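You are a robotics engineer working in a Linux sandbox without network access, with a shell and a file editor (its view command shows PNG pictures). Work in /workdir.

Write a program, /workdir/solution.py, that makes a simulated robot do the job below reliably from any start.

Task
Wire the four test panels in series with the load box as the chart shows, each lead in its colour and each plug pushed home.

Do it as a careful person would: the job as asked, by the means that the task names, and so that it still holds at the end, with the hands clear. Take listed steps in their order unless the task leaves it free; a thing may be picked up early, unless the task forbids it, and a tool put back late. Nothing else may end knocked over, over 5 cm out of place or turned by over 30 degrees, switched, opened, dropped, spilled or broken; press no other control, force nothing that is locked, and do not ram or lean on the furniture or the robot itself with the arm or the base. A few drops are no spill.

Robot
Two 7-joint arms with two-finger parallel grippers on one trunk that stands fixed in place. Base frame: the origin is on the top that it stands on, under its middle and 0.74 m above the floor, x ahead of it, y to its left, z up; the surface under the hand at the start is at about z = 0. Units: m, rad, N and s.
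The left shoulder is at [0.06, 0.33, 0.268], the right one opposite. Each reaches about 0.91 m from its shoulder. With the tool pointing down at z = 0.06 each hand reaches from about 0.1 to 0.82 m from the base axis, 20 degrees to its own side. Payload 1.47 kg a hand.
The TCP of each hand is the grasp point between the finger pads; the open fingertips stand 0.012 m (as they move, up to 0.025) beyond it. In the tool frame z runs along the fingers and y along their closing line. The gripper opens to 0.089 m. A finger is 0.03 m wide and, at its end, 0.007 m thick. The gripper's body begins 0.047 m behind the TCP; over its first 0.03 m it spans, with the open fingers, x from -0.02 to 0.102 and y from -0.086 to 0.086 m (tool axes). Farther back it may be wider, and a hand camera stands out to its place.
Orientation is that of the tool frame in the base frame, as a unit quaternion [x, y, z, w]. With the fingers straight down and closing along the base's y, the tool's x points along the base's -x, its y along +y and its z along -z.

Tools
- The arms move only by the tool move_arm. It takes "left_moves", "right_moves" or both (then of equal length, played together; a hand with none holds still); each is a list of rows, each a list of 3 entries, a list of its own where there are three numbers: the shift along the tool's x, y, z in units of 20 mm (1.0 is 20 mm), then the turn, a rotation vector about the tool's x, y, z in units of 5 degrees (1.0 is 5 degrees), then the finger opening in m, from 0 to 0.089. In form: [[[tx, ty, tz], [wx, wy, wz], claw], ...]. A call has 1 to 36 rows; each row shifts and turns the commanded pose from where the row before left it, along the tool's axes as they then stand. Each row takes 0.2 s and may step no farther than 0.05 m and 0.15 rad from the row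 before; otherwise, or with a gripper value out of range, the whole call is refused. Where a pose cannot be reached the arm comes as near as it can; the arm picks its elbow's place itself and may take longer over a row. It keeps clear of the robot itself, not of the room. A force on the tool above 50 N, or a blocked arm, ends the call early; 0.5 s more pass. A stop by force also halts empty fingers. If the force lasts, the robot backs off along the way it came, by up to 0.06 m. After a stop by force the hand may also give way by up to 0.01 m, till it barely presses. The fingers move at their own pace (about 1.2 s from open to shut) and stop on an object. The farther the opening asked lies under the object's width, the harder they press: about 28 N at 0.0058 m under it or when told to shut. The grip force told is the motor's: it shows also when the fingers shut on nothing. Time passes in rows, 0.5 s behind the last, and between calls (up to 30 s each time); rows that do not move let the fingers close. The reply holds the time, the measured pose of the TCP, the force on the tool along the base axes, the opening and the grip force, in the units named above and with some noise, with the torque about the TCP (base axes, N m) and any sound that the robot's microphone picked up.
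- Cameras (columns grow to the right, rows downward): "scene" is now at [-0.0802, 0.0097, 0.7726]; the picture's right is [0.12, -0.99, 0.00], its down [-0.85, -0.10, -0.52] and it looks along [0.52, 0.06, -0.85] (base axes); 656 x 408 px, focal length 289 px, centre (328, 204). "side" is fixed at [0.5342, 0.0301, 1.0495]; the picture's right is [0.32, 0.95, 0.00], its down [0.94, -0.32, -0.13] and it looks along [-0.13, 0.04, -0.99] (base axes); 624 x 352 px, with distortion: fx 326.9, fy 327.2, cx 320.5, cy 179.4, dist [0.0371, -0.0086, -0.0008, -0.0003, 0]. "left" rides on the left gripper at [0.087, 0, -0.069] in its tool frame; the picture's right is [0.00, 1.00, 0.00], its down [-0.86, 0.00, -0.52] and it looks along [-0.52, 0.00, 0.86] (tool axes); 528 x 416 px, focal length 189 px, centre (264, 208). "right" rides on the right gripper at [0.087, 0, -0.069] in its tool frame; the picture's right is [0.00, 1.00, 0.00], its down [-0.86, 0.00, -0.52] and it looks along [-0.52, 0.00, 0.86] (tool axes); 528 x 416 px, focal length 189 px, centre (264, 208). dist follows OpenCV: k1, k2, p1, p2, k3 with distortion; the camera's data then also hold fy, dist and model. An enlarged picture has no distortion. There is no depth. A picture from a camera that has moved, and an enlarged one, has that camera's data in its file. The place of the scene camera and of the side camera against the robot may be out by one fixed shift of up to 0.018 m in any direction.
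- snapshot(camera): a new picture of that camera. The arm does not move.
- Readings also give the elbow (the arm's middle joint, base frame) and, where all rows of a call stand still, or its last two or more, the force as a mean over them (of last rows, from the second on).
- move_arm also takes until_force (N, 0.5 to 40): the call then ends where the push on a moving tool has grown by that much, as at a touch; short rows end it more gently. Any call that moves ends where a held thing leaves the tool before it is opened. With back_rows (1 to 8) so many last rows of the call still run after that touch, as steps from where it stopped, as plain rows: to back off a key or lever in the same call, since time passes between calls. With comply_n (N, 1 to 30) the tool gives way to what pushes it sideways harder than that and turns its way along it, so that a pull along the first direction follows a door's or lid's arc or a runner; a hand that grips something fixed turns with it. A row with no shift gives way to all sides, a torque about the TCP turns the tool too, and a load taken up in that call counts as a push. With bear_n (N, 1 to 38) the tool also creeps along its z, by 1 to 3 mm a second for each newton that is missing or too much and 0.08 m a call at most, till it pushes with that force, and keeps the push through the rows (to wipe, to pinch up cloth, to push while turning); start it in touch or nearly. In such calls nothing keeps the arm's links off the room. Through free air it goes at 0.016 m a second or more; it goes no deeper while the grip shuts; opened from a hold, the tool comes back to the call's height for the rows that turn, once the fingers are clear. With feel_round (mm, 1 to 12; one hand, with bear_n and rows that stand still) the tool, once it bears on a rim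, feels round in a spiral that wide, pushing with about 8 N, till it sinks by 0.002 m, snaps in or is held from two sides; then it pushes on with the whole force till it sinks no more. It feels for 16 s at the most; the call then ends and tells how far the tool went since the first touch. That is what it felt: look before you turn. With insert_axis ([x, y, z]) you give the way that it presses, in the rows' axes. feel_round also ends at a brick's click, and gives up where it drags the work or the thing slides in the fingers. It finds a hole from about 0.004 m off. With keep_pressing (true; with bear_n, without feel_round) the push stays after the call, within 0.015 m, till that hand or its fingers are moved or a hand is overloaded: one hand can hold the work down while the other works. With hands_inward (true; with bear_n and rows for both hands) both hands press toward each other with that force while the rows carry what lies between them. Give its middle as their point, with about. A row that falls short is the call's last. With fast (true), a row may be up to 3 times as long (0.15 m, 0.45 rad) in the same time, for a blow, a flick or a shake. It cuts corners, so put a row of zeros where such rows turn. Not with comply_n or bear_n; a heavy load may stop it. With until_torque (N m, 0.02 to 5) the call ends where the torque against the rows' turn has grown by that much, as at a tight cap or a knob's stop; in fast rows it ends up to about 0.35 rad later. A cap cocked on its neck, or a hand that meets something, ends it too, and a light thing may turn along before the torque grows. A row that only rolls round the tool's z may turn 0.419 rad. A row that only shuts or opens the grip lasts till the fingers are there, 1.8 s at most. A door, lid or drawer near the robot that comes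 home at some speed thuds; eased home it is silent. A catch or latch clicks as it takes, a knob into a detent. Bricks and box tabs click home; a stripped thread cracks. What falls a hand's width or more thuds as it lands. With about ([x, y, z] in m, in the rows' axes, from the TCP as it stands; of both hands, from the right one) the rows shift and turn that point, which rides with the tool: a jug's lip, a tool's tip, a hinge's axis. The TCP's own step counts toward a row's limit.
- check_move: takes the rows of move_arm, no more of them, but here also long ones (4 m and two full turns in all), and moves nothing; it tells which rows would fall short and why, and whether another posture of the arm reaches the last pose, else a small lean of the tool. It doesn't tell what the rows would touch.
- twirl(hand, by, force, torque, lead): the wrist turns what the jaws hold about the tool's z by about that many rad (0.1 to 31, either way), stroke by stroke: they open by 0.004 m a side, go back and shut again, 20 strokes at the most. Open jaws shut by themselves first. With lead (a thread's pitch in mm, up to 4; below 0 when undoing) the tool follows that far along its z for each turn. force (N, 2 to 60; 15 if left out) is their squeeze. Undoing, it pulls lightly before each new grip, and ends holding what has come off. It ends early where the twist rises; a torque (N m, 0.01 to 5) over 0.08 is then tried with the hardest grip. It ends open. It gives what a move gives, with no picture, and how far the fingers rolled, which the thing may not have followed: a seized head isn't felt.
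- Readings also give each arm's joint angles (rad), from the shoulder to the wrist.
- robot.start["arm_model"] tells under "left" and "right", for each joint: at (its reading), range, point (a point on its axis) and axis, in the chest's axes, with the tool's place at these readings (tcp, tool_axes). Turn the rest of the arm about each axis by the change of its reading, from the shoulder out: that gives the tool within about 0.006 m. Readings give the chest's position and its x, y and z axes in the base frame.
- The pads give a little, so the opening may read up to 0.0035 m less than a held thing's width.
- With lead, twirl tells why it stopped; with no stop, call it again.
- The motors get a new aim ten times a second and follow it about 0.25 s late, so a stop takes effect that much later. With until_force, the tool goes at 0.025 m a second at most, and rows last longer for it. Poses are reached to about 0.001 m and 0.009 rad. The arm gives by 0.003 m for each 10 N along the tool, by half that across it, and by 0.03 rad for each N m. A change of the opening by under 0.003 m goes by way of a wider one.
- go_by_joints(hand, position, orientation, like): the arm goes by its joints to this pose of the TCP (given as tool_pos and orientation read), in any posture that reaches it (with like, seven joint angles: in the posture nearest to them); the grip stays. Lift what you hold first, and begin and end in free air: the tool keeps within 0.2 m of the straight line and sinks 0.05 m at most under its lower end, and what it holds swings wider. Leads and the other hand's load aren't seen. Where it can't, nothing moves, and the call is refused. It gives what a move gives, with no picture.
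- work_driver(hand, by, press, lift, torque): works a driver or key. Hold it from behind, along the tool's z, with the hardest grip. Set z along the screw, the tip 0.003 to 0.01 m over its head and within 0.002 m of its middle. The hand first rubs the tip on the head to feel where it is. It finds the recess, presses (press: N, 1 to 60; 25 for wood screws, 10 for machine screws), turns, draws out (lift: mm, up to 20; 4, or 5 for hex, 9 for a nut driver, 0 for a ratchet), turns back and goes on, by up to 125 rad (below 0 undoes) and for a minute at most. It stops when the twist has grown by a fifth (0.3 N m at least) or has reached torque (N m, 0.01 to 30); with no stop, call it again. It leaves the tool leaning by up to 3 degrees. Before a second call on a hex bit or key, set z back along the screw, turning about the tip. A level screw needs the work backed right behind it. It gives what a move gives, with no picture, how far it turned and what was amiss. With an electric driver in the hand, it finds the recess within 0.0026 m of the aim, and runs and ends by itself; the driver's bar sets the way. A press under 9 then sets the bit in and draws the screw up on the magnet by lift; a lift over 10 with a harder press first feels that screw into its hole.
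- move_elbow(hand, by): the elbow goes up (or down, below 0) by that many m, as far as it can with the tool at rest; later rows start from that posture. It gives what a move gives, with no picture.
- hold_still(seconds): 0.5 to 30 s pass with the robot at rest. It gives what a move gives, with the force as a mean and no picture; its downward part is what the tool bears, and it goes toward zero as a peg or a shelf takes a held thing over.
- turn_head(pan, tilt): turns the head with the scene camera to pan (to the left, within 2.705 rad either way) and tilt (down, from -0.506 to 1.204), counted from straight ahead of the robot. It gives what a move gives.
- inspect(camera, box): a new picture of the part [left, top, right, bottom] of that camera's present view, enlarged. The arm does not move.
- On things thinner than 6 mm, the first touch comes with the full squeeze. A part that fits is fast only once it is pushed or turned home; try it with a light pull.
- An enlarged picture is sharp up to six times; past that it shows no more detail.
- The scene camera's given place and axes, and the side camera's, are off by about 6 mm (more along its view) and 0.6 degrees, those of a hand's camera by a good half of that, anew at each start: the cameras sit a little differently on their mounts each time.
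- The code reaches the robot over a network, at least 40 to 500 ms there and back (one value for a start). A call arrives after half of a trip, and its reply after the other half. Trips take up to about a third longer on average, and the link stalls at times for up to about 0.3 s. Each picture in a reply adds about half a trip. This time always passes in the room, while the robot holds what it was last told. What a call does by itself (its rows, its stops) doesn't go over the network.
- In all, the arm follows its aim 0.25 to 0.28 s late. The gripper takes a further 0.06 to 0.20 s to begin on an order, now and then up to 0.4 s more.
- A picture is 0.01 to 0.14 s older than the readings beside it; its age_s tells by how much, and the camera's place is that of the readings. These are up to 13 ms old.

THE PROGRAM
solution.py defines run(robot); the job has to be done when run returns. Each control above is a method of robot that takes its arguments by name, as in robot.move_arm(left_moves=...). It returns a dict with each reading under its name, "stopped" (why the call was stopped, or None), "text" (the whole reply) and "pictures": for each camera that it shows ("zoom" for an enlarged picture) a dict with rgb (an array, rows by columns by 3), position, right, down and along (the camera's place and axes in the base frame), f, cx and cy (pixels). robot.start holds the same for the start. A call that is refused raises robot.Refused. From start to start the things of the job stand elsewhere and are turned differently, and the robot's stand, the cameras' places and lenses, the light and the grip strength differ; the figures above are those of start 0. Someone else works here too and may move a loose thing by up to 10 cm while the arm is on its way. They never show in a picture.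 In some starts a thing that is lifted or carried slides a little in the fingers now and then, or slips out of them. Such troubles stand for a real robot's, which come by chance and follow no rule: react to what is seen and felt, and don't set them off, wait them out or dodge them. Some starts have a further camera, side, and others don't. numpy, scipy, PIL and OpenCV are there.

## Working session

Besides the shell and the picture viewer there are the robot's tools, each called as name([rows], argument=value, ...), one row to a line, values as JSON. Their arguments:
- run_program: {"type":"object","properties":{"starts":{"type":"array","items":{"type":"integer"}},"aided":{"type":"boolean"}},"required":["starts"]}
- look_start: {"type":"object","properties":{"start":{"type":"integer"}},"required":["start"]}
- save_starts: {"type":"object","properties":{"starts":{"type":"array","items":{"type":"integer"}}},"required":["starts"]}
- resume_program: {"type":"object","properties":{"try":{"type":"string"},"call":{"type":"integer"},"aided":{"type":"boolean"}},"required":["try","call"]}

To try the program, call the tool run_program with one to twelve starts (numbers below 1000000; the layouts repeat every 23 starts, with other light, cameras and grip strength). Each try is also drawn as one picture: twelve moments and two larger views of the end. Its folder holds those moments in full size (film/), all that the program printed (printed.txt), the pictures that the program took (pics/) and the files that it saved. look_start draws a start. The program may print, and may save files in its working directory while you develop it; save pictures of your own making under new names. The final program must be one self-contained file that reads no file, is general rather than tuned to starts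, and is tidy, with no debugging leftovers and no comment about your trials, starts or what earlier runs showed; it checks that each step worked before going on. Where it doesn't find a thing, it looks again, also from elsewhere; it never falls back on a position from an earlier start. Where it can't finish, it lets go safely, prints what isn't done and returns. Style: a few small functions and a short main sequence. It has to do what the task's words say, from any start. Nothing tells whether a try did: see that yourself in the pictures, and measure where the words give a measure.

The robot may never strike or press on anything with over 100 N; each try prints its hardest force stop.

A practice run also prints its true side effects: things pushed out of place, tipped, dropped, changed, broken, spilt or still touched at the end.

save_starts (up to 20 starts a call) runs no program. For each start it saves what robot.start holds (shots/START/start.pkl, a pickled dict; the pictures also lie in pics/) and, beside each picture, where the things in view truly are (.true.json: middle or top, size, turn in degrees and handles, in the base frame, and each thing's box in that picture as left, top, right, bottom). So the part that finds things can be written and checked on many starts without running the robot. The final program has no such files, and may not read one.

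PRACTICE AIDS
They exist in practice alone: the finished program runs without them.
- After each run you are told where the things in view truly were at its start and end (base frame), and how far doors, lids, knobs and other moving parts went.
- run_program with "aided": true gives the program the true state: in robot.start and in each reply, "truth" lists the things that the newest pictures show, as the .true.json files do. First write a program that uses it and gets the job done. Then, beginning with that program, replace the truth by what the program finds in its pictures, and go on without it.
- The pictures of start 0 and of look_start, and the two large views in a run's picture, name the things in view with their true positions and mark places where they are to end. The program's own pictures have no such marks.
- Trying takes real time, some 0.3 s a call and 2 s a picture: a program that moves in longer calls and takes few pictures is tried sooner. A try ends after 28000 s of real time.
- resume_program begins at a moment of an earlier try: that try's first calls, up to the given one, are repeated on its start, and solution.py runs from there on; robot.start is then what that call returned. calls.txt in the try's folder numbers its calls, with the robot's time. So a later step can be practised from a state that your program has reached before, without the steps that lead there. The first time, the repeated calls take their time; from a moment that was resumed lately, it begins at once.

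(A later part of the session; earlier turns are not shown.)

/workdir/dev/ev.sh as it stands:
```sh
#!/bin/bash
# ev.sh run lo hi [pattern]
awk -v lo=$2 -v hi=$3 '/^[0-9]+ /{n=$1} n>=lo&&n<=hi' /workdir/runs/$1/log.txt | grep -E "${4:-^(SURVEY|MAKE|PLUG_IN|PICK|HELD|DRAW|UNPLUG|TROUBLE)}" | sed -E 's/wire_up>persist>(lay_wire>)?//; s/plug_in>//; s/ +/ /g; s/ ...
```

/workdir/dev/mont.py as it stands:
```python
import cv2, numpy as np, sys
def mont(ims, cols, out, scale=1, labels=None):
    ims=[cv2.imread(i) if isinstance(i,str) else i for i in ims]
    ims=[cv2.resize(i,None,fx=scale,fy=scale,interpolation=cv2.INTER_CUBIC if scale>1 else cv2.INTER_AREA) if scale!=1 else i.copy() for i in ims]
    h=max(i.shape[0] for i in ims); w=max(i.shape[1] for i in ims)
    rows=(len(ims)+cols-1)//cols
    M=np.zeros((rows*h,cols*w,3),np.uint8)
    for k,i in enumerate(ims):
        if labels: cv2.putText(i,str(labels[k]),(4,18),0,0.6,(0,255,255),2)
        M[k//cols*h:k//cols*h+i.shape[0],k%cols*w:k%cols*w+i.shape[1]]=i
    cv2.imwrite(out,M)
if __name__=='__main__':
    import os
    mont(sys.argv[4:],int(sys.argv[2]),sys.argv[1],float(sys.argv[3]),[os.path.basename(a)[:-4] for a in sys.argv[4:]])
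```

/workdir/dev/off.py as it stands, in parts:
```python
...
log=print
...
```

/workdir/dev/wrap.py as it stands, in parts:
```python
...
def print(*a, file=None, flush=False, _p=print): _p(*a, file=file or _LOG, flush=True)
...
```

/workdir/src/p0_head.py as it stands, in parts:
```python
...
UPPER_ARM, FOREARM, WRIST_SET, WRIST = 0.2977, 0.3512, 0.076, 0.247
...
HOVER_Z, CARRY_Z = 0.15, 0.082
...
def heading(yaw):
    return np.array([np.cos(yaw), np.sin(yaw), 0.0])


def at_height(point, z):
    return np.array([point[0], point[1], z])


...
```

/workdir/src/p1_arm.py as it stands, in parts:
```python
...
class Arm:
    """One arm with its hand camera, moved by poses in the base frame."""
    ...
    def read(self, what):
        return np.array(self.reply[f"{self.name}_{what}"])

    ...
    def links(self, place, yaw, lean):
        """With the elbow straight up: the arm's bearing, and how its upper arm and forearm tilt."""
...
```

run_program(starts=[24,71,26,27,28,29,31,33,80,38,40,45])

```text
start 24: the program ran to its end; ended at 708 s after 353 calls; force stops 0; side effects: none; picture: runs/014_start24/film.png
truly, at the start (base frame, m): red lead middle [0.243, 0.34, 0.003]; red plug middle [0.33, 0.438, 0.007], turned -69.0 degrees; red plug middle [0.373, 0.326, 0.007], turned -69.0 degrees; blue lead middle [0.214, 0.124, 0.003]; blue plug middle [0.332, 0.179, 0.007], turned -92.0 degrees; blue plug middle [0.327, 0.059, 0.007], turned -91.0 degrees; blue lead middle [0.279, 0.028, 0.003]; blue plug middle [0.394, 0.089, 0.007], turned -89.0 degrees; blue plug middle [0.396, -0.031, 0.007], turned -89.0 degrees; blue lead middle [0.243, -0.18, 0.003]; blue plug middle [0.332, -0.084, 0.007], turned -73.0 degrees; blue plug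 middle [0.372, -0.197, 0.007], turned -70.0 degrees; black lead middle [0.169, -0.183, 0.003]; black plug middle [0.286, -0.136, 0.007], turned -96.0 degrees; black plug middle [0.283, -0.252, 0.007], turned -95.0 degrees
truly, at the end (base frame, m): red lead middle [0.359, 0.211, 0.022]; red plug middle [0.456, 0.347, 0.034], turned -90.0 degrees; red plug middle [0.456, 0.077, 0.034], turned -90.0 degrees; blue lead middle [0.348, 0.223, 0.016]; blue plug middle [0.456, 0.289, 0.034], turned -90.0 degrees; blue plug middle [0.456, 0.212, 0.034], turned -89.0 degrees; blue lead middle [0.356, 0.07, 0.017]; blue plug middle [0.456, 0.154, 0.034], turned -90.0 degrees; blue plug middle [0.456, -0.058, 0.034], turned -90.0 degrees; blue lead middle [0.341, -0.151, 0.015]; blue plug middle [0.456, -0.116, 0.034], turned -90.0 degrees; blue plug middle [0.456, -0.193, 0.034], turned -90.0 degrees; black lead middle [0.359, -0.115, 0.021]; black plug middle [0.456, 0.019, 0.034], turned -90.0 degrees; black plug middle [0.456, -0.251, 0.034], turned -90.0 degrees

start 71: the program ran to its end; ended at 645 s after 322 calls; force stops 0; side effects: none; picture: runs/014_start71/film.png
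truly, at the start (base frame, m): red lead middle [0.221, 0.425, 0.003]; red plug middle [0.35, 0.445, 0.007], turned -108.0 degrees; red plug middle [0.312, 0.332, 0.007], turned -108.0 degrees; blue lead middle [0.16, 0.163, 0.003]; blue plug middle [0.279, 0.216, 0.007], turned -93.0 degrees; blue plug middle [0.272, 0.096, 0.007], turned -93.0 degrees; blue lead middle [0.177, 0.024, 0.003]; blue plug middle [0.306, 0.049, 0.007], turned -106.0 degrees; blue plug middle [0.27, -0.066, 0.007], turned -101.0 degrees; blue lead middle [0.153, -0.079, 0.004]; blue plug middle [0.255, 0.0, 0.007], turned -81.0 degrees; blue plug middle [0.279, -0.119, 0.007], turned -79.0 degrees; black lead middle [0.24, -0.436, 0.003]; black plug middle [0.321, -0.333, 0.007], turned -66.0 degrees; black plug middle [0.37, -0.443, 0.007], turned -66.0 degrees
truly, at the end (base frame, m): red lead middle [0.259, 0.162, 0.021]; red plug middle [0.356, 0.297, 0.034], turned -90.0 degrees; red plug middle [0.356, 0.027, 0.034], turned -91.0 degrees; blue lead middle [0.241, 0.199, 0.015]; blue plug middle [0.356, 0.239, 0.034], turned -90.0 degrees; blue plug middle [0.356, 0.162, 0.034], turned -90.0 degrees; blue lead middle [0.249, -0.001, 0.015]; blue plug middle [0.356, 0.104, 0.034], turned -90.0 degrees; blue plug middle [0.356, -0.108, 0.034], turned -90.0 degrees; blue lead middle [0.241, -0.201, 0.015]; blue plug middle [0.356, -0.166, 0.034], turned -90.0 degrees; blue plug middle [0.356, -0.243, 0.034], turned -90.0 degrees; black lead middle [0.259, -0.166, 0.022]; black plug middle [0.356, -0.031, 0.034], turned -89.0 degrees; black plug middle [0.356, -0.301, 0.034], turned -90.0 degrees

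start 26: the program ran to its end; ended at 688 s after 337 calls; force stops 0; side effects: none; picture: runs/014_start26/film.png
truly, at the start (base frame, m): red lead middle [0.221, 0.354, 0.003]; red plug middle [0.334, 0.419, 0.007], turned -87.0 degrees; red plug middle [0.34, 0.299, 0.007], turned -87.0 degrees; blue lead middle [0.185, 0.085, 0.004]; blue plug middle [0.302, 0.152, 0.007], turned -90.0 degrees; blue plug middle [0.297, -0.003, 0.007], turned -102.0 degrees; blue lead middle [0.257, -0.018, 0.003]; blue plug middle [0.348, 0.073, 0.007], turned -74.0 degrees; blue plug middle [0.387, -0.042, 0.007], turned -74.0 degrees; blue lead middle [0.223, -0.12, 0.004]; blue plug middle [0.307, -0.019, 0.007], turned -67.0 degrees; blue plug middle [0.353, -0.13, 0.007], turned -67.0 degrees; black lead middle [0.273, -0.279, 0.003]; black plug middle [0.403, -0.291, 0.007], turned -123.0 degrees; black plug middle [0.338, -0.392, 0.007], turned -123.0 degrees
truly, at the end (base frame, m): red lead middle [0.359, 0.162, 0.021]; red plug middle [0.456, 0.297, 0.034], turned -90.0 degrees; red plug middle [0.456, 0.027, 0.034], turned -90.0 degrees; blue lead middle [0.341, 0.199, 0.015]; blue plug middle [0.456, 0.239, 0.034], turned -90.0 degrees; blue plug middle [0.456, 0.162, 0.034], turned -90.0 degrees; blue lead middle [0.349, -0.001, 0.015]; blue plug middle [0.456, 0.104, 0.034], turned -90.0 degrees; blue plug middle [0.456, -0.108, 0.034], turned -90.0 degrees; blue lead middle [0.343, -0.208, 0.014]; blue plug middle [0.456, -0.166, 0.034], turned -90.0 degrees; blue plug middle [0.456, -0.243, 0.034], turned -90.0 degrees; black lead middle [0.359, -0.166, 0.02]; black plug middle [0.456, -0.031, 0.034], turned -90.0 degrees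; black plug middle [0.456, -0.301, 0.034], turned -90.0 degrees

start 27: the program ran to its end; ended at 838 s after 349 calls; force stops 0; side effects: none; picture: runs/014_start27/film.png
truly, at the start (base frame, m): red lead middle [0.332, 0.447, 0.003]; red plug middle [0.462, 0.44, 0.007], turned -120.0 degrees; red plug middle [0.402, 0.337, 0.007], turned -120.0 degrees; blue lead middle [0.239, 0.059, 0.003]; blue plug middle [0.326, 0.154, 0.007], turned -70.0 degrees; blue plug middle [0.37, 0.043, 0.007], turned -71.0 degrees; blue lead middle [0.253, 0.037, 0.004]; blue plug middle [0.373, 0.095, 0.007], turned -90.0 degrees; blue plug middle [0.365, -0.025, 0.007], turned -89.0 degrees; blue lead middle [0.245, -0.101, 0.003]; blue plug middle [0.372, -0.071, 0.007], turned -104.0 degrees; blue plug middle [0.343, -0.188, 0.007], turned -100.0 degrees; black lead middle [0.277, -0.222, 0.004]; black plug middle [0.387, -0.149, 0.007], turned -82.0 degrees; black plug middle [0.398, -0.268, 0.007], turned -86.0 degrees
truly, at the end (base frame, m): red lead middle [0.359, 0.212, 0.021]; red plug middle [0.456, 0.347, 0.034], turned -90.0 degrees; red plug middle [0.456, 0.077, 0.034], turned -90.0 degrees; blue lead middle [0.349, 0.221, 0.016]; blue plug middle [0.456, 0.289, 0.034], turned -90.0 degrees; blue plug middle [0.456, 0.212, 0.034], turned -90.0 degrees; blue lead middle [0.354, 0.067, 0.017]; blue plug middle [0.456, 0.154, 0.034], turned -90.0 degrees; blue plug middle [0.456, -0.058, 0.034], turned -90.0 degrees; blue lead middle [0.341, -0.15, 0.015]; blue plug middle [0.456, -0.116, 0.034], turned -90.0 degrees; blue plug middle [0.456, -0.193, 0.034], turned -90.0 degrees; black lead middle [0.359, -0.115, 0.021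]; black plug middle [0.456, 0.019, 0.034], turned -90.0 degrees; black plug middle [0.456, -0.251, 0.034], turned -90.0 degrees

start 28: the program ran to its end; ended at 714 s after 338 calls; force stops 0; side effects: none; picture: runs/014_start28/film.png
truly, at the start (base frame, m): red lead middle [0.358, 0.363, 0.003]; red plug middle [0.432, 0.47, 0.007], turned -62.0 degrees; red plug middle [0.489, 0.364, 0.007], turned -62.0 degrees; blue lead middle [0.15, -0.003, 0.003]; blue plug middle [0.224, 0.105, 0.007], turned -62.0 degrees; blue plug middle [0.281, -0.001, 0.007], turned -62.0 degrees; blue lead middle [0.239, -0.19, 0.003]; blue plug middle [0.277, -0.07, 0.007], turned -52.0 degrees; blue plug middle [0.38, -0.168, 0.007], turned -53.0 degrees; blue lead middle [0.234, -0.196, 0.004]; blue plug middle [0.346, -0.119, 0.007], turned -80.0 degrees; blue plug middle [0.35, -0.236, 0.007], turned -76.0 degrees; black lead middle [0.231, -0.379, 0.003]; black plug middle [0.339, -0.306, 0.007], turned -83.0 degrees; black plug middle [0.354, -0.425, 0.007], turned -83.0 degrees
truly, at the end (base frame, m): red lead middle [0.309, 0.161, 0.021]; red plug middle [0.406, 0.297, 0.034], turned -90.0 degrees; red plug middle [0.406, 0.027, 0.034], turned -90.0 degrees; blue lead middle [0.291, 0.2, 0.015]; blue plug middle [0.406, 0.239, 0.034], turned -90.0 degrees; blue plug middle [0.406, 0.162, 0.034], turned -90.0 degrees; blue lead middle [0.299, -0.001, 0.015]; blue plug middle [0.406, 0.104, 0.034], turned -90.0 degrees; blue plug middle [0.406, -0.108, 0.034], turned -90.0 degrees; blue lead middle [0.291, -0.203, 0.015]; blue plug middle [0.406, -0.166, 0.034], turned -90.0 degrees; blue plug middle [0.406, -0.243, 0.034], turned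 -90.0 degrees; black lead middle [0.309, -0.165, 0.021]; black plug middle [0.406, -0.031, 0.034], turned -90.0 degrees; black plug middle [0.406, -0.301, 0.034], turned -90.0 degrees

start 29: the program ran to its end; ended at 806 s after 358 calls; force stops 0; side effects: none; picture: runs/014_start29/film.png
truly, at the start (base frame, m): red lead middle [0.255, 0.331, 0.003]; red plug middle [0.347, 0.423, 0.007], turned -72.0 degrees; red plug middle [0.384, 0.309, 0.007], turned -72.0 degrees; blue lead middle [0.298, 0.078, 0.003]; blue plug middle [0.409, 0.144, 0.007], turned -86.0 degrees; blue plug middle [0.419, 0.025, 0.007], turned -85.0 degrees; blue lead middle [0.295, 0.062, 0.004]; blue plug middle [0.425, 0.087, 0.007], turned -107.0 degrees; blue plug middle [0.388, -0.028, 0.007], turned -102.0 degrees; blue lead middle [0.235, -0.14, 0.003]; blue plug middle [0.364, -0.118, 0.007], turned -108.0 degrees; blue plug middle [0.327, -0.233, 0.007], turned -108.0 degrees; black lead middle [0.347, -0.386, 0.003]; black plug middle [0.414, -0.274, 0.007], turned -58.0 degrees; black plug middle [0.477, -0.376, 0.007], turned -58.0 degrees
truly, at the end (base frame, m): red lead middle [0.359, 0.161, 0.02]; red plug middle [0.456, 0.297, 0.034], turned -90.0 degrees; red plug middle [0.456, 0.027, 0.034], turned -90.0 degrees; blue lead middle [0.35, 0.171, 0.014]; blue plug middle [0.456, 0.239, 0.034], turned -90.0 degrees; blue plug middle [0.456, 0.162, 0.034], turned -90.0 degrees; blue lead middle [0.362, 0.018, 0.017]; blue plug middle [0.456, 0.104, 0.034], turned -90.0 degrees; blue plug middle [0.456, -0.108, 0.034], turned -90.0 degrees; blue lead middle [0.341, -0.201, 0.015]; blue plug middle [0.456, -0.166, 0.034], turned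 -90.0 degrees; blue plug middle [0.456, -0.243, 0.034], turned -90.0 degrees; black lead middle [0.359, -0.166, 0.021]; black plug middle [0.456, -0.031, 0.034], turned -89.0 degrees; black plug middle [0.456, -0.301, 0.034], turned -90.0 degrees

start 31: the program ran to its end; ended at 719 s after 339 calls; force stops 0; side effects: none; picture: runs/014_start31/film.png
truly, at the start (base frame, m): red lead middle [0.349, 0.445, 0.003]; red plug middle [0.479, 0.45, 0.007], turned -115.0 degrees; red plug middle [0.428, 0.342, 0.007], turned -115.0 degrees; blue lead middle [0.284, 0.12, 0.003]; blue plug middle [0.342, 0.237, 0.007], turned -54.0 degrees; blue plug middle [0.413, 0.14, 0.007], turned -54.0 degrees; blue lead middle [0.298, -0.021, 0.003]; blue plug middle [0.412, 0.043, 0.007], turned -88.0 degrees; blue plug middle [0.416, -0.077, 0.007], turned -88.0 degrees; blue lead middle [0.219, -0.148, 0.003]; blue plug middle [0.339, -0.098, 0.007], turned -95.0 degrees; blue plug middle [0.329, -0.218, 0.007], turned -95.0 degrees; black lead middle [0.242, -0.36, 0.003]; black plug middle [0.331, -0.265, 0.007], turned -70.0 degrees; black plug middle [0.372, -0.378, 0.007], turned -70.0 degrees
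truly, at the end (base frame, m): red lead middle [0.359, 0.162, 0.021]; red plug middle [0.456, 0.297, 0.034], turned -90.0 degrees; red plug middle [0.456, 0.027, 0.034], turned -90.0 degrees; blue lead middle [0.341, 0.197, 0.015]; blue plug middle [0.456, 0.239, 0.034], turned -90.0 degrees; blue plug middle [0.456, 0.162, 0.034], turned -90.0 degrees; blue lead middle [0.349, -0.001, 0.015]; blue plug middle [0.456, 0.104, 0.034], turned -90.0 degrees; blue plug middle [0.456, -0.108, 0.034], turned -90.0 degrees; blue lead middle [0.355, -0.211, 0.018]; blue plug middle [0.456, -0.166, 0.034], turned -90.0 degrees; blue plug middle [0.456, -0.243, 0.034], turned -90.0 degrees; black lead middle [0.359, -0.17, 0.02]; black plug middle [0.456, -0.031, 0.034], turned -90.0 degrees; black plug middle [0.456, -0.301, 0.034], turned -91.0 degrees

start 33: the program ran to its end; ended at 850 s after 379 calls; force stops 0; side effects: none; picture: runs/014_start33/film.png
truly, at the start (base frame, m): red lead middle [0.217, 0.466, 0.003]; red plug middle [0.338, 0.516, 0.007], turned -95.0 degrees; red plug middle [0.327, 0.396, 0.007], turned -95.0 degrees; blue lead middle [0.133, 0.186, 0.003]; blue plug middle [0.248, 0.248, 0.007], turned -89.0 degrees; blue plug middle [0.251, 0.128, 0.007], turned -89.0 degrees; blue lead middle [0.245, 0.125, 0.005]; blue plug middle [0.375, 0.157, 0.007], turned -110.0 degrees; blue plug middle [0.334, 0.044, 0.007], turned -110.0 degrees; blue lead middle [0.177, -0.041, 0.003]; blue plug middle [0.247, 0.07, 0.007], turned -60.0 degrees; blue plug middle [0.308, -0.034, 0.007], turned -60.0 degrees; black lead middle [0.241, -0.207, 0.003]; black plug middle [0.331, -0.113, 0.007], turned -71.0 degrees; black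 plug middle [0.37, -0.226, 0.007], turned -71.0 degrees
truly, at the end (base frame, m): red lead middle [0.309, 0.261, 0.02]; red plug middle [0.406, 0.397, 0.034], turned -90.0 degrees; red plug middle [0.406, 0.127, 0.034], turned -90.0 degrees; blue lead middle [0.3, 0.27, 0.014]; blue plug middle [0.406, 0.339, 0.034], turned -90.0 degrees; blue plug middle [0.406, 0.262, 0.034], turned -90.0 degrees; blue lead middle [0.315, 0.117, 0.018]; blue plug middle [0.406, 0.204, 0.034], turned -90.0 degrees; blue plug middle [0.406, -0.008, 0.034], turned -90.0 degrees; blue lead middle [0.291, -0.101, 0.015]; blue plug middle [0.406, -0.066, 0.034], turned -90.0 degrees; blue plug middle [0.406, -0.143, 0.034], turned -90.0 degrees; black lead middle [0.309, -0.065, 0.021]; black plug middle [0.406, 0.069, 0.034], turned -90.0 degrees; black plug middle [0.406, -0.201, 0.034], turned -90.0 degrees

start 80: the program ran to its end; ended at 794 s after 359 calls; force stops 0; side effects: none; picture: runs/014_start80/film.png
truly, at the start (base frame, m): red lead middle [0.19, 0.045, 0.003]; red plug middle [0.249, 0.162, 0.007], turned -54.0 degrees; red plug middle [0.316, 0.069, 0.007], turned -52.0 degrees; blue lead middle [0.263, 0.0, 0.004]; blue plug middle [0.394, 0.006, 0.007], turned -114.0 degrees; blue plug middle [0.332, -0.121, 0.007], turned -128.0 degrees; blue lead middle [0.274, -0.133, 0.003]; blue plug middle [0.381, -0.057, 0.007], turned -83.0 degrees; blue plug middle [0.396, -0.177, 0.007], turned -82.0 degrees; blue lead middle [0.244, -0.297, 0.003]; blue plug middle [0.347, -0.217, 0.007], turned -80.0 degrees; blue plug middle [0.369, -0.335, 0.007], turned -80.0 degrees; black lead middle [0.301, -0.508, 0.003]; black plug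 middle [0.396, -0.419, 0.007], turned -74.0 degrees; black plug middle [0.429, -0.534, 0.007], turned -74.0 degrees
truly, at the end (base frame, m): red lead middle [0.36, 0.064, 0.019]; red plug middle [0.456, 0.197, 0.034], turned -90.0 degrees; red plug middle [0.456, -0.073, 0.034], turned -90.0 degrees; blue lead middle [0.341, 0.103, 0.016]; blue plug middle [0.456, 0.139, 0.034], turned -90.0 degrees; blue plug middle [0.456, 0.062, 0.034], turned -90.0 degrees; blue lead middle [0.35, -0.101, 0.015]; blue plug middle [0.456, 0.004, 0.034], turned -90.0 degrees; blue plug middle [0.456, -0.208, 0.034], turned -90.0 degrees; blue lead middle [0.341, -0.302, 0.015]; blue plug middle [0.456, -0.266, 0.034], turned -90.0 degrees; blue plug middle [0.456, -0.343, 0.034], turned -90.0 degrees; black lead middle [0.359, -0.266, 0.021]; black plug middle [0.455, -0.131, 0.034], turned -89.0 degrees; black plug middle [0.456, -0.401, 0.034], turned -90.0 degrees

start 38: the program ran to its end; ended at 944 s after 412 calls; force stops 0; side effects: none; picture: runs/014_start38/film.png
truly, at the start (base frame, m): red lead middle [0.283, 0.238, 0.003]; red plug middle [0.391, 0.311, 0.007], turned -82.0 degrees; red plug middle [0.406, 0.192, 0.007], turned -83.0 degrees; blue lead middle [0.248, 0.208, 0.004]; blue plug middle [0.38, 0.236, 0.007], turned -102.0 degrees; blue plug middle [0.341, 0.126, 0.007], turned -101.0 degrees; blue lead middle [0.277, -0.081, 0.004]; blue plug middle [0.408, -0.043, 0.007], turned -97.0 degrees; blue plug middle [0.374, -0.167, 0.007], turned -103.0 degrees; blue lead middle [0.284, -0.211, 0.003]; blue plug middle [0.378, -0.12, 0.007], turned -78.0 degrees; blue plug middle [0.412, -0.237, 0.007], turned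 -74.0 degrees; black lead middle [0.172, -0.204, 0.003]; black plug middle [0.299, -0.178, 0.007], turned -103.0 degrees; black plug middle [0.271, -0.283, 0.007], turned -102.0 degrees
truly, at the end (base frame, m): red lead middle [0.36, 0.162, 0.02]; red plug middle [0.456, 0.297, 0.034], turned -90.0 degrees; red plug middle [0.456, 0.027, 0.034], turned -90.0 degrees; blue lead middle [0.341, 0.202, 0.016]; blue plug middle [0.456, 0.239, 0.034], turned -90.0 degrees; blue plug middle [0.456, 0.162, 0.034], turned -90.0 degrees; blue lead middle [0.349, -0.002, 0.015]; blue plug middle [0.456, 0.104, 0.034], turned -90.0 degrees; blue plug middle [0.456, -0.108, 0.034], turned -90.0 degrees; blue lead middle [0.342, -0.198, 0.014]; blue plug middle [0.456, -0.166, 0.034], turned -90.0 degrees; blue plug middle [0.456, -0.243, 0.034], turned -90.0 degrees; black lead middle [0.359, -0.165, 0.021]; black plug middle [0.456, -0.031, 0.034], turned -90.0 degrees; black plug middle [0.456, -0.301, 0.034], turned -90.0 degrees

start 40: the program ran to its end; ended at 831 s after 387 calls; force stops 0; side effects: none; picture: runs/014_start40/film.png
truly, at the start (base frame, m): red lead middle [0.238, 0.077, 0.003]; red plug middle [0.327, 0.166, 0.007], turned -80.0 degrees; red plug middle [0.37, 0.052, 0.007], turned -71.0 degrees; blue lead middle [0.19, 0.043, 0.004]; blue plug middle [0.289, 0.111, 0.007], turned -86.0 degrees; blue plug middle [0.32, 0.009, 0.007], turned -81.0 degrees; blue lead middle [0.193, -0.108, 0.003]; blue plug middle [0.311, -0.052, 0.007], turned -92.0 degrees; blue plug middle [0.307, -0.171, 0.007], turned -92.0 degrees; blue lead middle [0.141, -0.188, 0.004]; blue plug middle [0.247, -0.109, 0.007], turned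 -80.0 degrees; blue plug middle [0.265, -0.228, 0.007], turned -81.0 degrees; black lead middle [0.191, -0.451, 0.003]; black plug middle [0.294, -0.37, 0.007], turned -79.0 degrees; black plug middle [0.317, -0.488, 0.007], turned -79.0 degrees
truly, at the end (base frame, m): red lead middle [0.309, 0.063, 0.02]; red plug middle [0.406, 0.197, 0.034], turned -90.0 degrees; red plug middle [0.406, -0.073, 0.034], turned -90.0 degrees; blue lead middle [0.291, 0.097, 0.016]; blue plug middle [0.406, 0.139, 0.034], turned -90.0 degrees; blue plug middle [0.406, 0.062, 0.034], turned -90.0 degrees; blue lead middle [0.299, -0.101, 0.015]; blue plug middle [0.406, 0.004, 0.034], turned -90.0 degrees; blue plug middle [0.406, -0.208, 0.034], turned -90.0 degrees; blue lead middle [0.293, -0.311, 0.014]; blue plug middle [0.406, -0.266, 0.034], turned -90.0 degrees; blue plug middle [0.406, -0.343, 0.034], turned -90.0 degrees; black lead middle [0.309, -0.266, 0.02]; black plug middle [0.406, -0.131, 0.034], turned -89.0 degrees; black plug middle [0.406, -0.401, 0.034], turned -90.0 degrees

start 45: the program ran to its end; ended at 686 s after 352 calls; force stops 0; side effects: none; picture: runs/014_start45/film.png
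truly, at the start (base frame, m): red lead middle [0.28, 0.279, 0.003]; red plug middle [0.337, 0.396, 0.007], turned -53.0 degrees; red plug middle [0.409, 0.3, 0.007], turned -53.0 degrees; blue lead middle [0.214, 0.064, 0.003]; blue plug middle [0.326, 0.141, 0.007], turned -83.0 degrees; blue plug middle [0.33, 0.017, 0.007], turned -77.0 degrees; blue lead middle [0.239, -0.02, 0.004]; blue plug middle [0.357, 0.063, 0.007], turned -75.0 degrees; blue plug middle [0.342, -0.042, 0.007], turned -64.0 degrees; blue lead middle [0.27, -0.133, 0.004]; blue plug middle [0.386, -0.109, 0.007], turned -113.0 degrees; blue plug middle [0.374, -0.226, 0.007], turned -110.0 degrees; black lead middle [0.273, -0.364, 0.003]; black plug middle [0.382, -0.291, 0.007], turned -83.0 degrees; black plug middle [0.396, -0.41, 0.007], turned -83.0 degrees
truly, at the end (base frame, m): red lead middle [0.36, 0.16, 0.016]; red plug middle [0.456, 0.297, 0.034], turned -90.0 degrees; red plug middle [0.456, 0.027, 0.034], turned -90.0 degrees; blue lead middle [0.342, 0.193, 0.014]; blue plug middle [0.456, 0.239, 0.034], turned -90.0 degrees; blue plug middle [0.456, 0.162, 0.034], turned -90.0 degrees; blue lead middle [0.349, 0.0, 0.015]; blue plug middle [0.456, 0.104, 0.034], turned -90.0 degrees; blue plug middle [0.456, -0.108, 0.034], turned -90.0 degrees; blue lead middle [0.345, -0.186, 0.014]; blue plug middle [0.455, -0.166, 0.034], turned -91.0 degrees; blue plug middle [0.456, -0.243, 0.034], turned -90.0 degrees; black lead middle [0.36, -0.165, 0.02]; black plug middle [0.456, -0.031, 0.034], turned -90.0 degrees; black plug middle [0.456, -0.301, 0.034], turned -90.0 degrees
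```

```bash
cd /workdir; cat > dev/ends.py <<'E'
import sys,glob,cv2,os; sys.path.insert(0,'/workdir/dev')
from mont import mont
D=sorted(glob.glob(f'/workdir/runs/{sys.argv[1]}_*'),key=lambda d:int(d.split('start')[1])); D=[d for d in D if os.path.exists(d+'/end.png')]
mont([cv2.imread(d+'/end.png')[70:330,50:610] for d in D],3,'/workdir/tmp/a.png',0.8,[f"{d.split('start')[1]} L{int(d.split('start')[1])%23}" for d in D])
E
python3 dev/sum.py 014 | sed 's/ends: //'; python3 dev/ends.py 014; grep -L '^All five' runs/014_*/log.txt
```

```text
24 calls 353 real 2009 cpu 151 F22 ey0.48 out (-0.8, 0.3) MAKE WAY [36, 50]
26 calls 337 real 1995 cpu 148 F22 ey0.40 out (-0.5, -0.1) 
27 calls 349 real 2257 cpu 151 F22 ey0.40 out (-0.9, 0.5) MAKE WAY [36, 50]
28 calls 338 real 2026 cpu 161 F23 ey0.45 out (-0.4, 0.1) DRAW OUT [187]
29 calls 358 real 2204 cpu 163 F20 ey0.41 out (-0.4, 0.4) DRAW OUT [156, 274]
31 calls 339 real 1992 cpu 154 F21 ey0.44 out (-0.4, 0.4) MAKE WAY [36]
33 calls 379 real 2336 cpu 171 F24 ey0.63 out (-0.6, 0.4) MAKE WAY [36, 50]; DRAW OUT [185]
38 calls 412 real 2591 cpu 169 F22 ey0.56 out (-0.7, 0.2) MAKE WAY [32, 46, 65, 79]; DRAW OUT [245]; the fingers met something on their way t [264]
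40 calls 387 real 2306 cpu 160 F23 ey0.43 out (-1.2, 0.5) MAKE WAY [32, 53, 78]; DRAW OUT [238]
45 calls 352 real 2087 cpu 182 F21 ey0.42 out (-0.7, 0.3) the fingers met something on their way t [132, 141, 153]; DRAW OUT [157]
71 calls 322 real 1871 cpu 147 F21 ey0.47 out (-0.3, 0.5) 
80 calls 359 real 2215 cpu 152 F22 ey0.50 out (-0.8, 0.2) MAKE WAY [32, 53]; LEANT [64]
```

View /workdir/tmp/a.png

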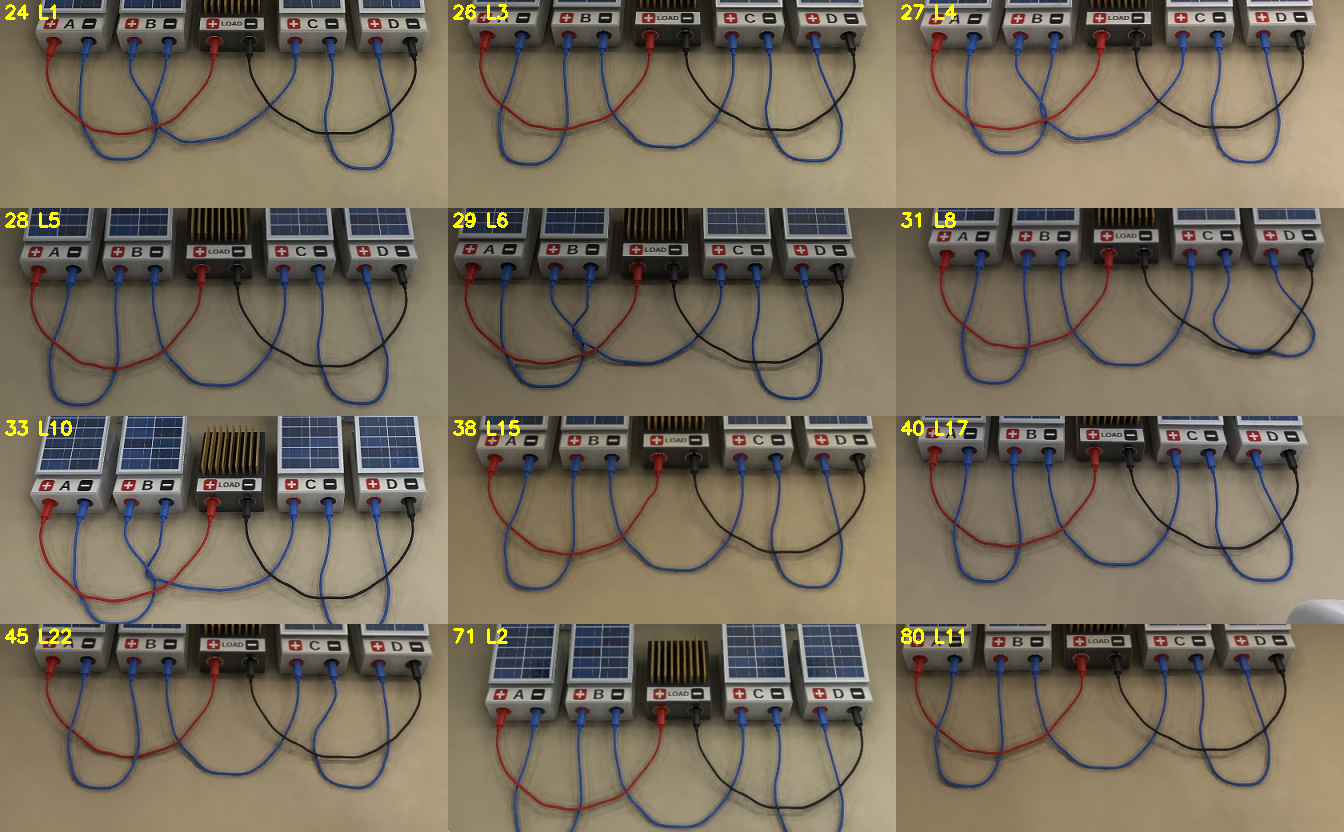

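```bash
cd /workdir && dev/ev.sh 014_start80 52 68 '^[0-9]+ .* [LR] t=|MAKE' 260 | sed 's/make_way>//; s/{.until_force.: .}//'; grep -A3 -m1 'leant' runs/014_start80/calls.txt | cut -c1-300; dev/ev.sh 014_start45 125 160 'grip_plug>move .*until|PICK|PLUG_IN|DRAW' 130; python3 - <<'E'
import sys,glob,cv2; sys.path.insert(0,'dev')
from mont import mont
D=[f'runs/012_start{k}' for k in range(14,22)]+['runs/014_start45']
mont([cv2.imread(d+'/chart.png')[:260] for d in D],3,'tmp/a.png',0.75,[d.split('start')[1] for d in D])
E
```

```text
MAKE WAY red [0.157 0.375] 0.31
54 pick>swing L t=118.4 [0.318, 0.0554, 0.1497] yaw -3.8 F [-0.1, 0.1, 0.4] w 0.0245 ey 0.335 
56 pick>grip_plug>move L t=121.5 [0.3186, 0.0728, 0.0738] yaw -2.4 F [-0.3, 0.3, 0.1] w 0.0245 ey 0.3022 
57 pick>grip_plug>settle>move L t=122.6 [0.318, 0.0709, 0.0718] yaw -2.5 F [1.5, -0.9, -0.4] w 0.0245 ey 0.3053 
58 pick>grip_plug>move L t=126.4 [0.3185, 0.0551, 0.0301] yaw -2.1 F [-0.2, 0.4, 0.4] w 0.0245 ey 0.2718  
59 pick>grip_plug>set_claw>rest L t=128.1 [0.3187, 0.0551, 0.0303] yaw -1.9 F [0.8, 0.6, 0.3] w 0.0129 ey 0.2714 
60 carry>move L t=137.2 [0.3387, 0.2091, 0.0829] yaw -0.1 F [-0.5, -0.3, 0.1] w 0.0129 ey 0.3579  
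61 lay_down>move L t=140.6 [0.3363, 0.2091, 0.0302] yaw -0.2 F [-0.7, 0.4, 0.4] w 0.0129 ey 0.326  ['stopped in row 11 (left hand): the force on the tool changed by as much as was asked; the ']
62 lay_down>let_go>set_claw>rest L t=142.0 [0.3364, 0.2091, 0.0302] yaw -0.2 F [0.8, -0.8, 0.4] w 0.025 ey 0.3278 
63 lay_down>let_go>move L t=145.1 [0.3305, 0.2073, 0.0814] yaw -0.2 F [0.6, -0.4, 0.5] w 0.025 ey 0.3583  
64 lay_down>let_go>rise>move L t=147.5 [0.3272, 0.2049, 0.1232] yaw -1.0 F [0.4, -0.9, -0.2] w 0.025 ey 0.3662 ['the left forearm leant on something, up to 58 N', 'hardest press of base, trunk or arm so far: 57 N', 'stops so far: 1', 'stopped in row 3
65 survey>map_table>swing_camera>swing L t=149.9 [0.3205, 0.1448, 0.481] yaw 0.1 F [-0.4, -0.4, 0.6] w 0.025 ey 0.3628 ['hardest press of base, trunk or arm so far: 57 N', 'stops so far: 1']
68 survey>map_table>use>park>swing L t=156.8 [0.3399, 0.3302, 0.5001] yaw 0.1 F [0.4, 0.1, 0.7] w 0.025 ey 0.3275 ['hardest press of base, trunk or arm so far: 57 N', 'stops so far: 1']
PLUG_IN blue [ 0.4147 -0.1581] -18 -> 6
PICK 129 score 1.03 (0.0, 0.015, True) 
132 pick>grip_plug>move R t=269.7 [0.4048, -0.1477, 0.0382] yaw -17.8 F [2.5, 2.0, 1.6] w 0.0248 ey -0.2886 {'until_force': 5} ['s
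PLUG_IN blue [ 0.4156 -0.1564] -26 -> 6
PICK 138 score 1.07 (0.0, 0.015, True) 
141 pick>grip_plug>move R t=290.8 [0.4091, -0.1502, 0.0368] yaw -30.1 F [1.2, 1.8, 1.5] w 0.0248 ey -0.2877 {'until_force': 5} ['s
PLUG_IN blue [ 0.4149 -0.1509] -24 -> 6
PICK 150 score 1.17 (0.0, 0.015, True) 
153 pick>grip_plug>move R t=318.0 [0.4089, -0.1478, 0.0382] yaw -25.5 F [-0.4, 1.3, 1.5] w 0.0242 ey -0.2917 {'until_force': 5} ['
PLUG_IN blue [ 0.4165 -0.1537] -24 -> 6
DRAW OUT 24 [ 0.3154 -0.0849] -0.8688790204786363
```

View /workdir/tmp/a.png

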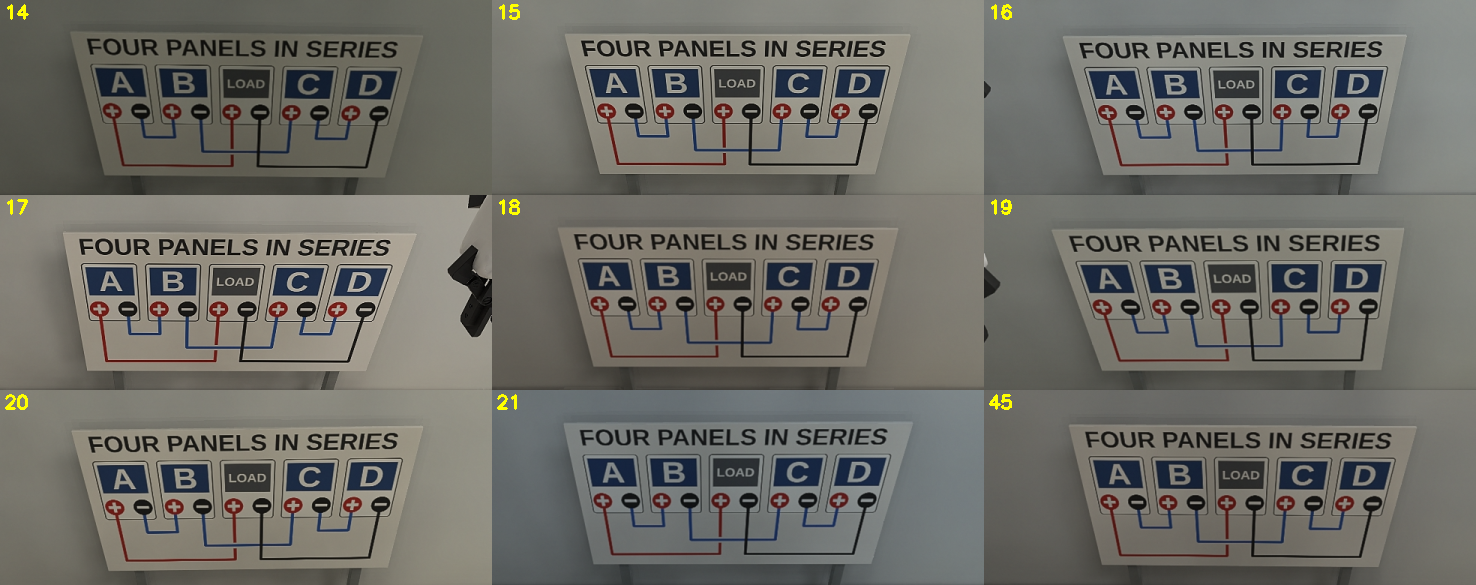

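```bash
cd /workdir && cat > tmp/el.py <<'E'
exec(open('/workdir/dev/off.py').read())
import re,collections
class F: pass
r=F(); r.start={}
A={'L':Arm(r,'left'),'R':Arm(r,'right')}; O=[]
for d in glob.glob('/workdir/runs/01[24]_*'):
    for l in open(d+'/log.txt'):
        m=re.match(r'(\d+) (\S+) ([LR]) t=\S+ \[(.*?)\] yaw (\S+) .* ey (\S+)',l)
        if m and int(m.group(1))>29:
            a=A[m.group(3)]; p=np.array(m.group(4).split(','),float)
            b,u,f=a.links(at_height(p,max(p[2],HOVER_Z)),np.radians(float(m.group(5))),0)
            mod=a.side*(a.shoulder+UPPER_ARM*np.sin(u)*heading(b))[1]; act=a.side*float(m.group(6))
            O.append((act,mod,d[-11:],m.group(1),m.group(2)[-30:],m.group(3),p))
for lim in (0.345,0.355,0.371,0.40):
    print('model <',lim)
    for o in sorted([o for o in O if o[1]<lim],key=lambda o:-o[0])[:4]: print('  %.3f %.3f'%o[:2],*o[2:])
E
python3 tmp/el.py
```

```text
model < 0.345
  0.628 0.328 014_start33 85 _wire>plug_in>insert_plug>move L [0.3881 0.3388 0.0582]
  0.628 0.328 014_start33 82 lug>held_pin>held_outline>move L [0.3725 0.3381 0.0818]
  0.628 0.328 014_start33 84 _wire>plug_in>insert_plug>move L [0.3774 0.3381 0.0588]
  0.626 0.324 014_start33 80 plug_in>insert_plug>carry>move L [0.3598 0.351  0.0818]
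model < 0.355
  0.628 0.328 014_start33 85 _wire>plug_in>insert_plug>move L [0.3881 0.3388 0.0582]
  0.628 0.328 014_start33 82 lug>held_pin>held_outline>move L [0.3725 0.3381 0.0818]
  0.628 0.328 014_start33 84 _wire>plug_in>insert_plug>move L [0.3774 0.3381 0.0588]
  0.626 0.324 014_start33 80 plug_in>insert_plug>carry>move L [0.3598 0.351  0.0818]
model < 0.371
  0.628 0.328 014_start33 85 _wire>plug_in>insert_plug>move L [0.3881 0.3388 0.0582]
  0.628 0.328 014_start33 82 lug>held_pin>held_outline>move L [0.3725 0.3381 0.0818]
  0.628 0.328 014_start33 84 _wire>plug_in>insert_plug>move L [0.3774 0.3381 0.0588]
  0.626 0.324 014_start33 80 plug_in>insert_plug>carry>move L [0.3598 0.351  0.0818]
model < 0.4
  0.628 0.328 014_start33 85 _wire>plug_in>insert_plug>move L [0.3881 0.3388 0.0582]
  0.628 0.328 014_start33 82 lug>held_pin>held_outline>move L [0.3725 0.3381 0.0818]
  0.628 0.328 014_start33 84 _wire>plug_in>insert_plug>move L [0.3774 0.3381 0.0588]
  0.626 0.324 014_start33 80 plug_in>insert_plug>carry>move L [0.3598 0.351  0.0818]
```

```bash
cd /workdir && dev/ev.sh 014_start33 70 92 '^[0-9]+ .* [LR] t=|PLUG_IN' 150 | sed 's/{.until_force.: .}//' | head -9; cat >> tmp/el.py <<'E'
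seen=set(); print('---')
for o in sorted(O,key=lambda o:(o[2],int(o[3]))):
    if o[0]>0.34 and o[0]-o[1]>0.012:
        k=(o[2],int(o[3]))
        if not any((k[0],k[1]-j) in seen for j in range(1,12)): print('  %.3f %.3f'%o[:2],*o[2:])
        seen.add(k)
E
python3 tmp/el.py | sed -n '/---/,$p'
```

```text
PLUG_IN blue [0.2463 0.2481] 2 -> 1
72 pick>swing L t=164.1 [0.2413, 0.248, 0.1504] yaw 1.8 F [1.2, -0.1, 0.7] w 0.0249 ey 0.4186 
74 pick>grip_plug>move L t=168.4 [0.2341, 0.2465, 0.0725] yaw 2.1 F [-0.2, 0.0, 1.0] w 0.0249 ey 0.6111 
75 pick>grip_plug>settle>move L t=169.5 [0.2357, 0.2464, 0.0715] yaw 2.1 F [-0.1, -0.3, 0.2] w 0.0249 ey 0.61 
76 pick>grip_plug>move L t=172.7 [0.2396, 0.2476, 0.031] yaw 2.1 F [0.5, 0.3, 0.1] w 0.0249 ey 0.6026  
77 pick>grip_plug>set_claw>rest L t=174.3 [0.2394, 0.2475, 0.031] yaw 2.1 F [0.0, 0.2, -0.1] w 0.013 ey 0.6026 
78 pick>grip_plug>move L t=177.1 [0.2115, 0.2444, 0.0316] yaw 1.9 F [-0.3, 0.5, -0.2] w 0.013 ey 0.6202  
79 carry>move L t=185.3 [0.3023, 0.3395, 0.0822] yaw -0.0 F [-0.3, -0.4, -0.3] w 0.013 ey 0.618  
80 insert_plug>carry>move L t=188.8 [0.3598, 0.351, 0.0818] yaw -0.1 F [0.0, -0.1, 0.0] w 0.013 ey 0.6263  
---
  0.345 0.327 /012_start0 43 up>persist>make_way>carry>move R [ 0.3946 -0.3515  0.081 ]
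  0.360 0.342 /012_start7 106 st>lay_wire>plug_in>carry>move R [ 0.3552 -0.2927  0.0818]
  0.343 0.321 /012_start9 41 up>persist>make_way>carry>move L [0.3943 0.3995 0.0789]
  0.351 0.335 /012_start9 60 _way>lay_down>let_go>rise>move L [0.3853 0.3036 0.1505]
  0.357 0.344 012_start11 288 side>lay_down>let_go>rise>move L [0.3819 0.1958 0.1505]
  0.346 0.319 012_start11 342 re>plug_in>pick>grip_plug>move R [ 0.3924 -0.4177  0.0271]
  0.348 0.315 012_start11 363 re>plug_in>pick>grip_plug>move R [ 0.3817 -0.4304  0.0267]
  0.342 0.321 012_start14 40 persist>make_way>lay_down>move L [0.3934 0.3964 0.0303]
  0.341 0.319 012_start15 42 >make_way>lay_down>let_go>move L [0.3858 0.3978 0.0821]
  0.351 0.335 012_start15 56 _way>lay_down>let_go>rise>move L [0.385  0.3038 0.1509]
  0.342 0.320 012_start15 227 re>plug_in>pick>grip_plug>move L [0.3867 0.3941 0.028 ]
  0.376 0.341 012_start15 271 st>lay_wire>plug_in>carry>move L [0.3548 0.2965 0.0815]
  0.447 0.406 012_start15 330 side>lay_down>let_go>rise>move R [ 0.2787 -0.2014  0.15  ]
  0.384 0.369 012_start17 133 st>lay_wire>plug_in>carry>move R [ 0.3041 -0.2653  0.0814]
  0.357 0.337 012_start17 145 _wire>plug_in>let_go>rise>move R [ 0.403  -0.2671  0.1492]
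  0.343 0.322 012_start17 324 _wire>plug_in>insert_plug>rest R [ 0.3976 -0.4012  0.0561]
  0.357 0.327 012_start19 74 st>lay_wire>plug_in>carry>move L [0.3549 0.3392 0.0816]
  0.352 0.320 014_start24 43 up>persist>make_way>carry>move R [ 0.3366 -0.3534  0.0811]
  0.377 0.358 014_start24 61 _way>lay_down>let_go>rise>move R [ 0.3329 -0.262   0.1499]
  0.357 0.343 014_start24 74 st>lay_wire>plug_in>carry>move L [0.3558 0.2877 0.0838]
  0.344 0.325 014_start24 243 st>lay_wire>plug_in>carry>move L [0.3544 0.3461 0.0825]
  0.368 0.349 014_start27 60 _way>lay_down>let_go>rise>move R [ 0.3604 -0.2599  0.1507]
  0.359 0.344 014_start27 75 st>lay_wire>plug_in>carry>move L [0.3537 0.2879 0.0824]
  0.401 0.378 014_start28 51 st>lay_wire>plug_in>carry>move L [0.3056 0.2399 0.0802]
  0.346 0.312 014_start28 207 re>plug_in>pick>grip_plug>move L [0.3746 0.4395 0.0297]
  0.611 0.429 014_start33 74 re>plug_in>pick>grip_plug>move L [0.2341 0.2465 0.0725]
  0.341 0.317 014_start33 264 _wire>plug_in>insert_plug>move L [0.3771 0.397  0.0578]
  0.341 0.314 014_start38 40 persist>make_way>lay_down>move L [0.3675 0.3988 0.0279]
  0.534 0.396 014_start38 71 t>make_way>pick>grip_plug>move R [ 0.2419 -0.2759  0.0308]
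  0.344 0.331 014_start38 255 put_aside>lay_down>let_go>move L [0.3412 0.3285 0.0821]
  0.353 0.320 014_start40 156 st>lay_wire>plug_in>carry>move R [ 0.3052 -0.3452  0.0798]
  0.349 0.337 014_start40 187 _wire>plug_in>let_go>rise>move R [ 0.4009 -0.2686  0.1503]
  0.342 0.322 014_start40 334 _in>insert_plug>push_home>rest R [ 0.4005 -0.4013  0.0539]
  0.370 0.354 014_start71 106 _wire>plug_in>let_go>rise>move R [ 0.3529 -0.2429  0.149 ]
  0.371 0.358 014_start71 129 _wire>plug_in>let_go>rise>move R [ 0.3474 -0.1656  0.1509]
  0.377 0.361 014_start71 211 st>lay_wire>plug_in>carry>move L [0.2757 0.2953 0.083 ]
  0.354 0.340 014_start71 270 _wire>plug_in>let_go>rise>move R [ 0.3541 -0.3001  0.1481]
  0.347 0.319 014_start80 273 re>plug_in>pick>grip_plug>move R [ 0.3922 -0.4203  0.0289]
  0.350 0.316 014_start80 295 re>plug_in>pick>grip_plug>move R [ 0.3836 -0.4339  0.0262]
```

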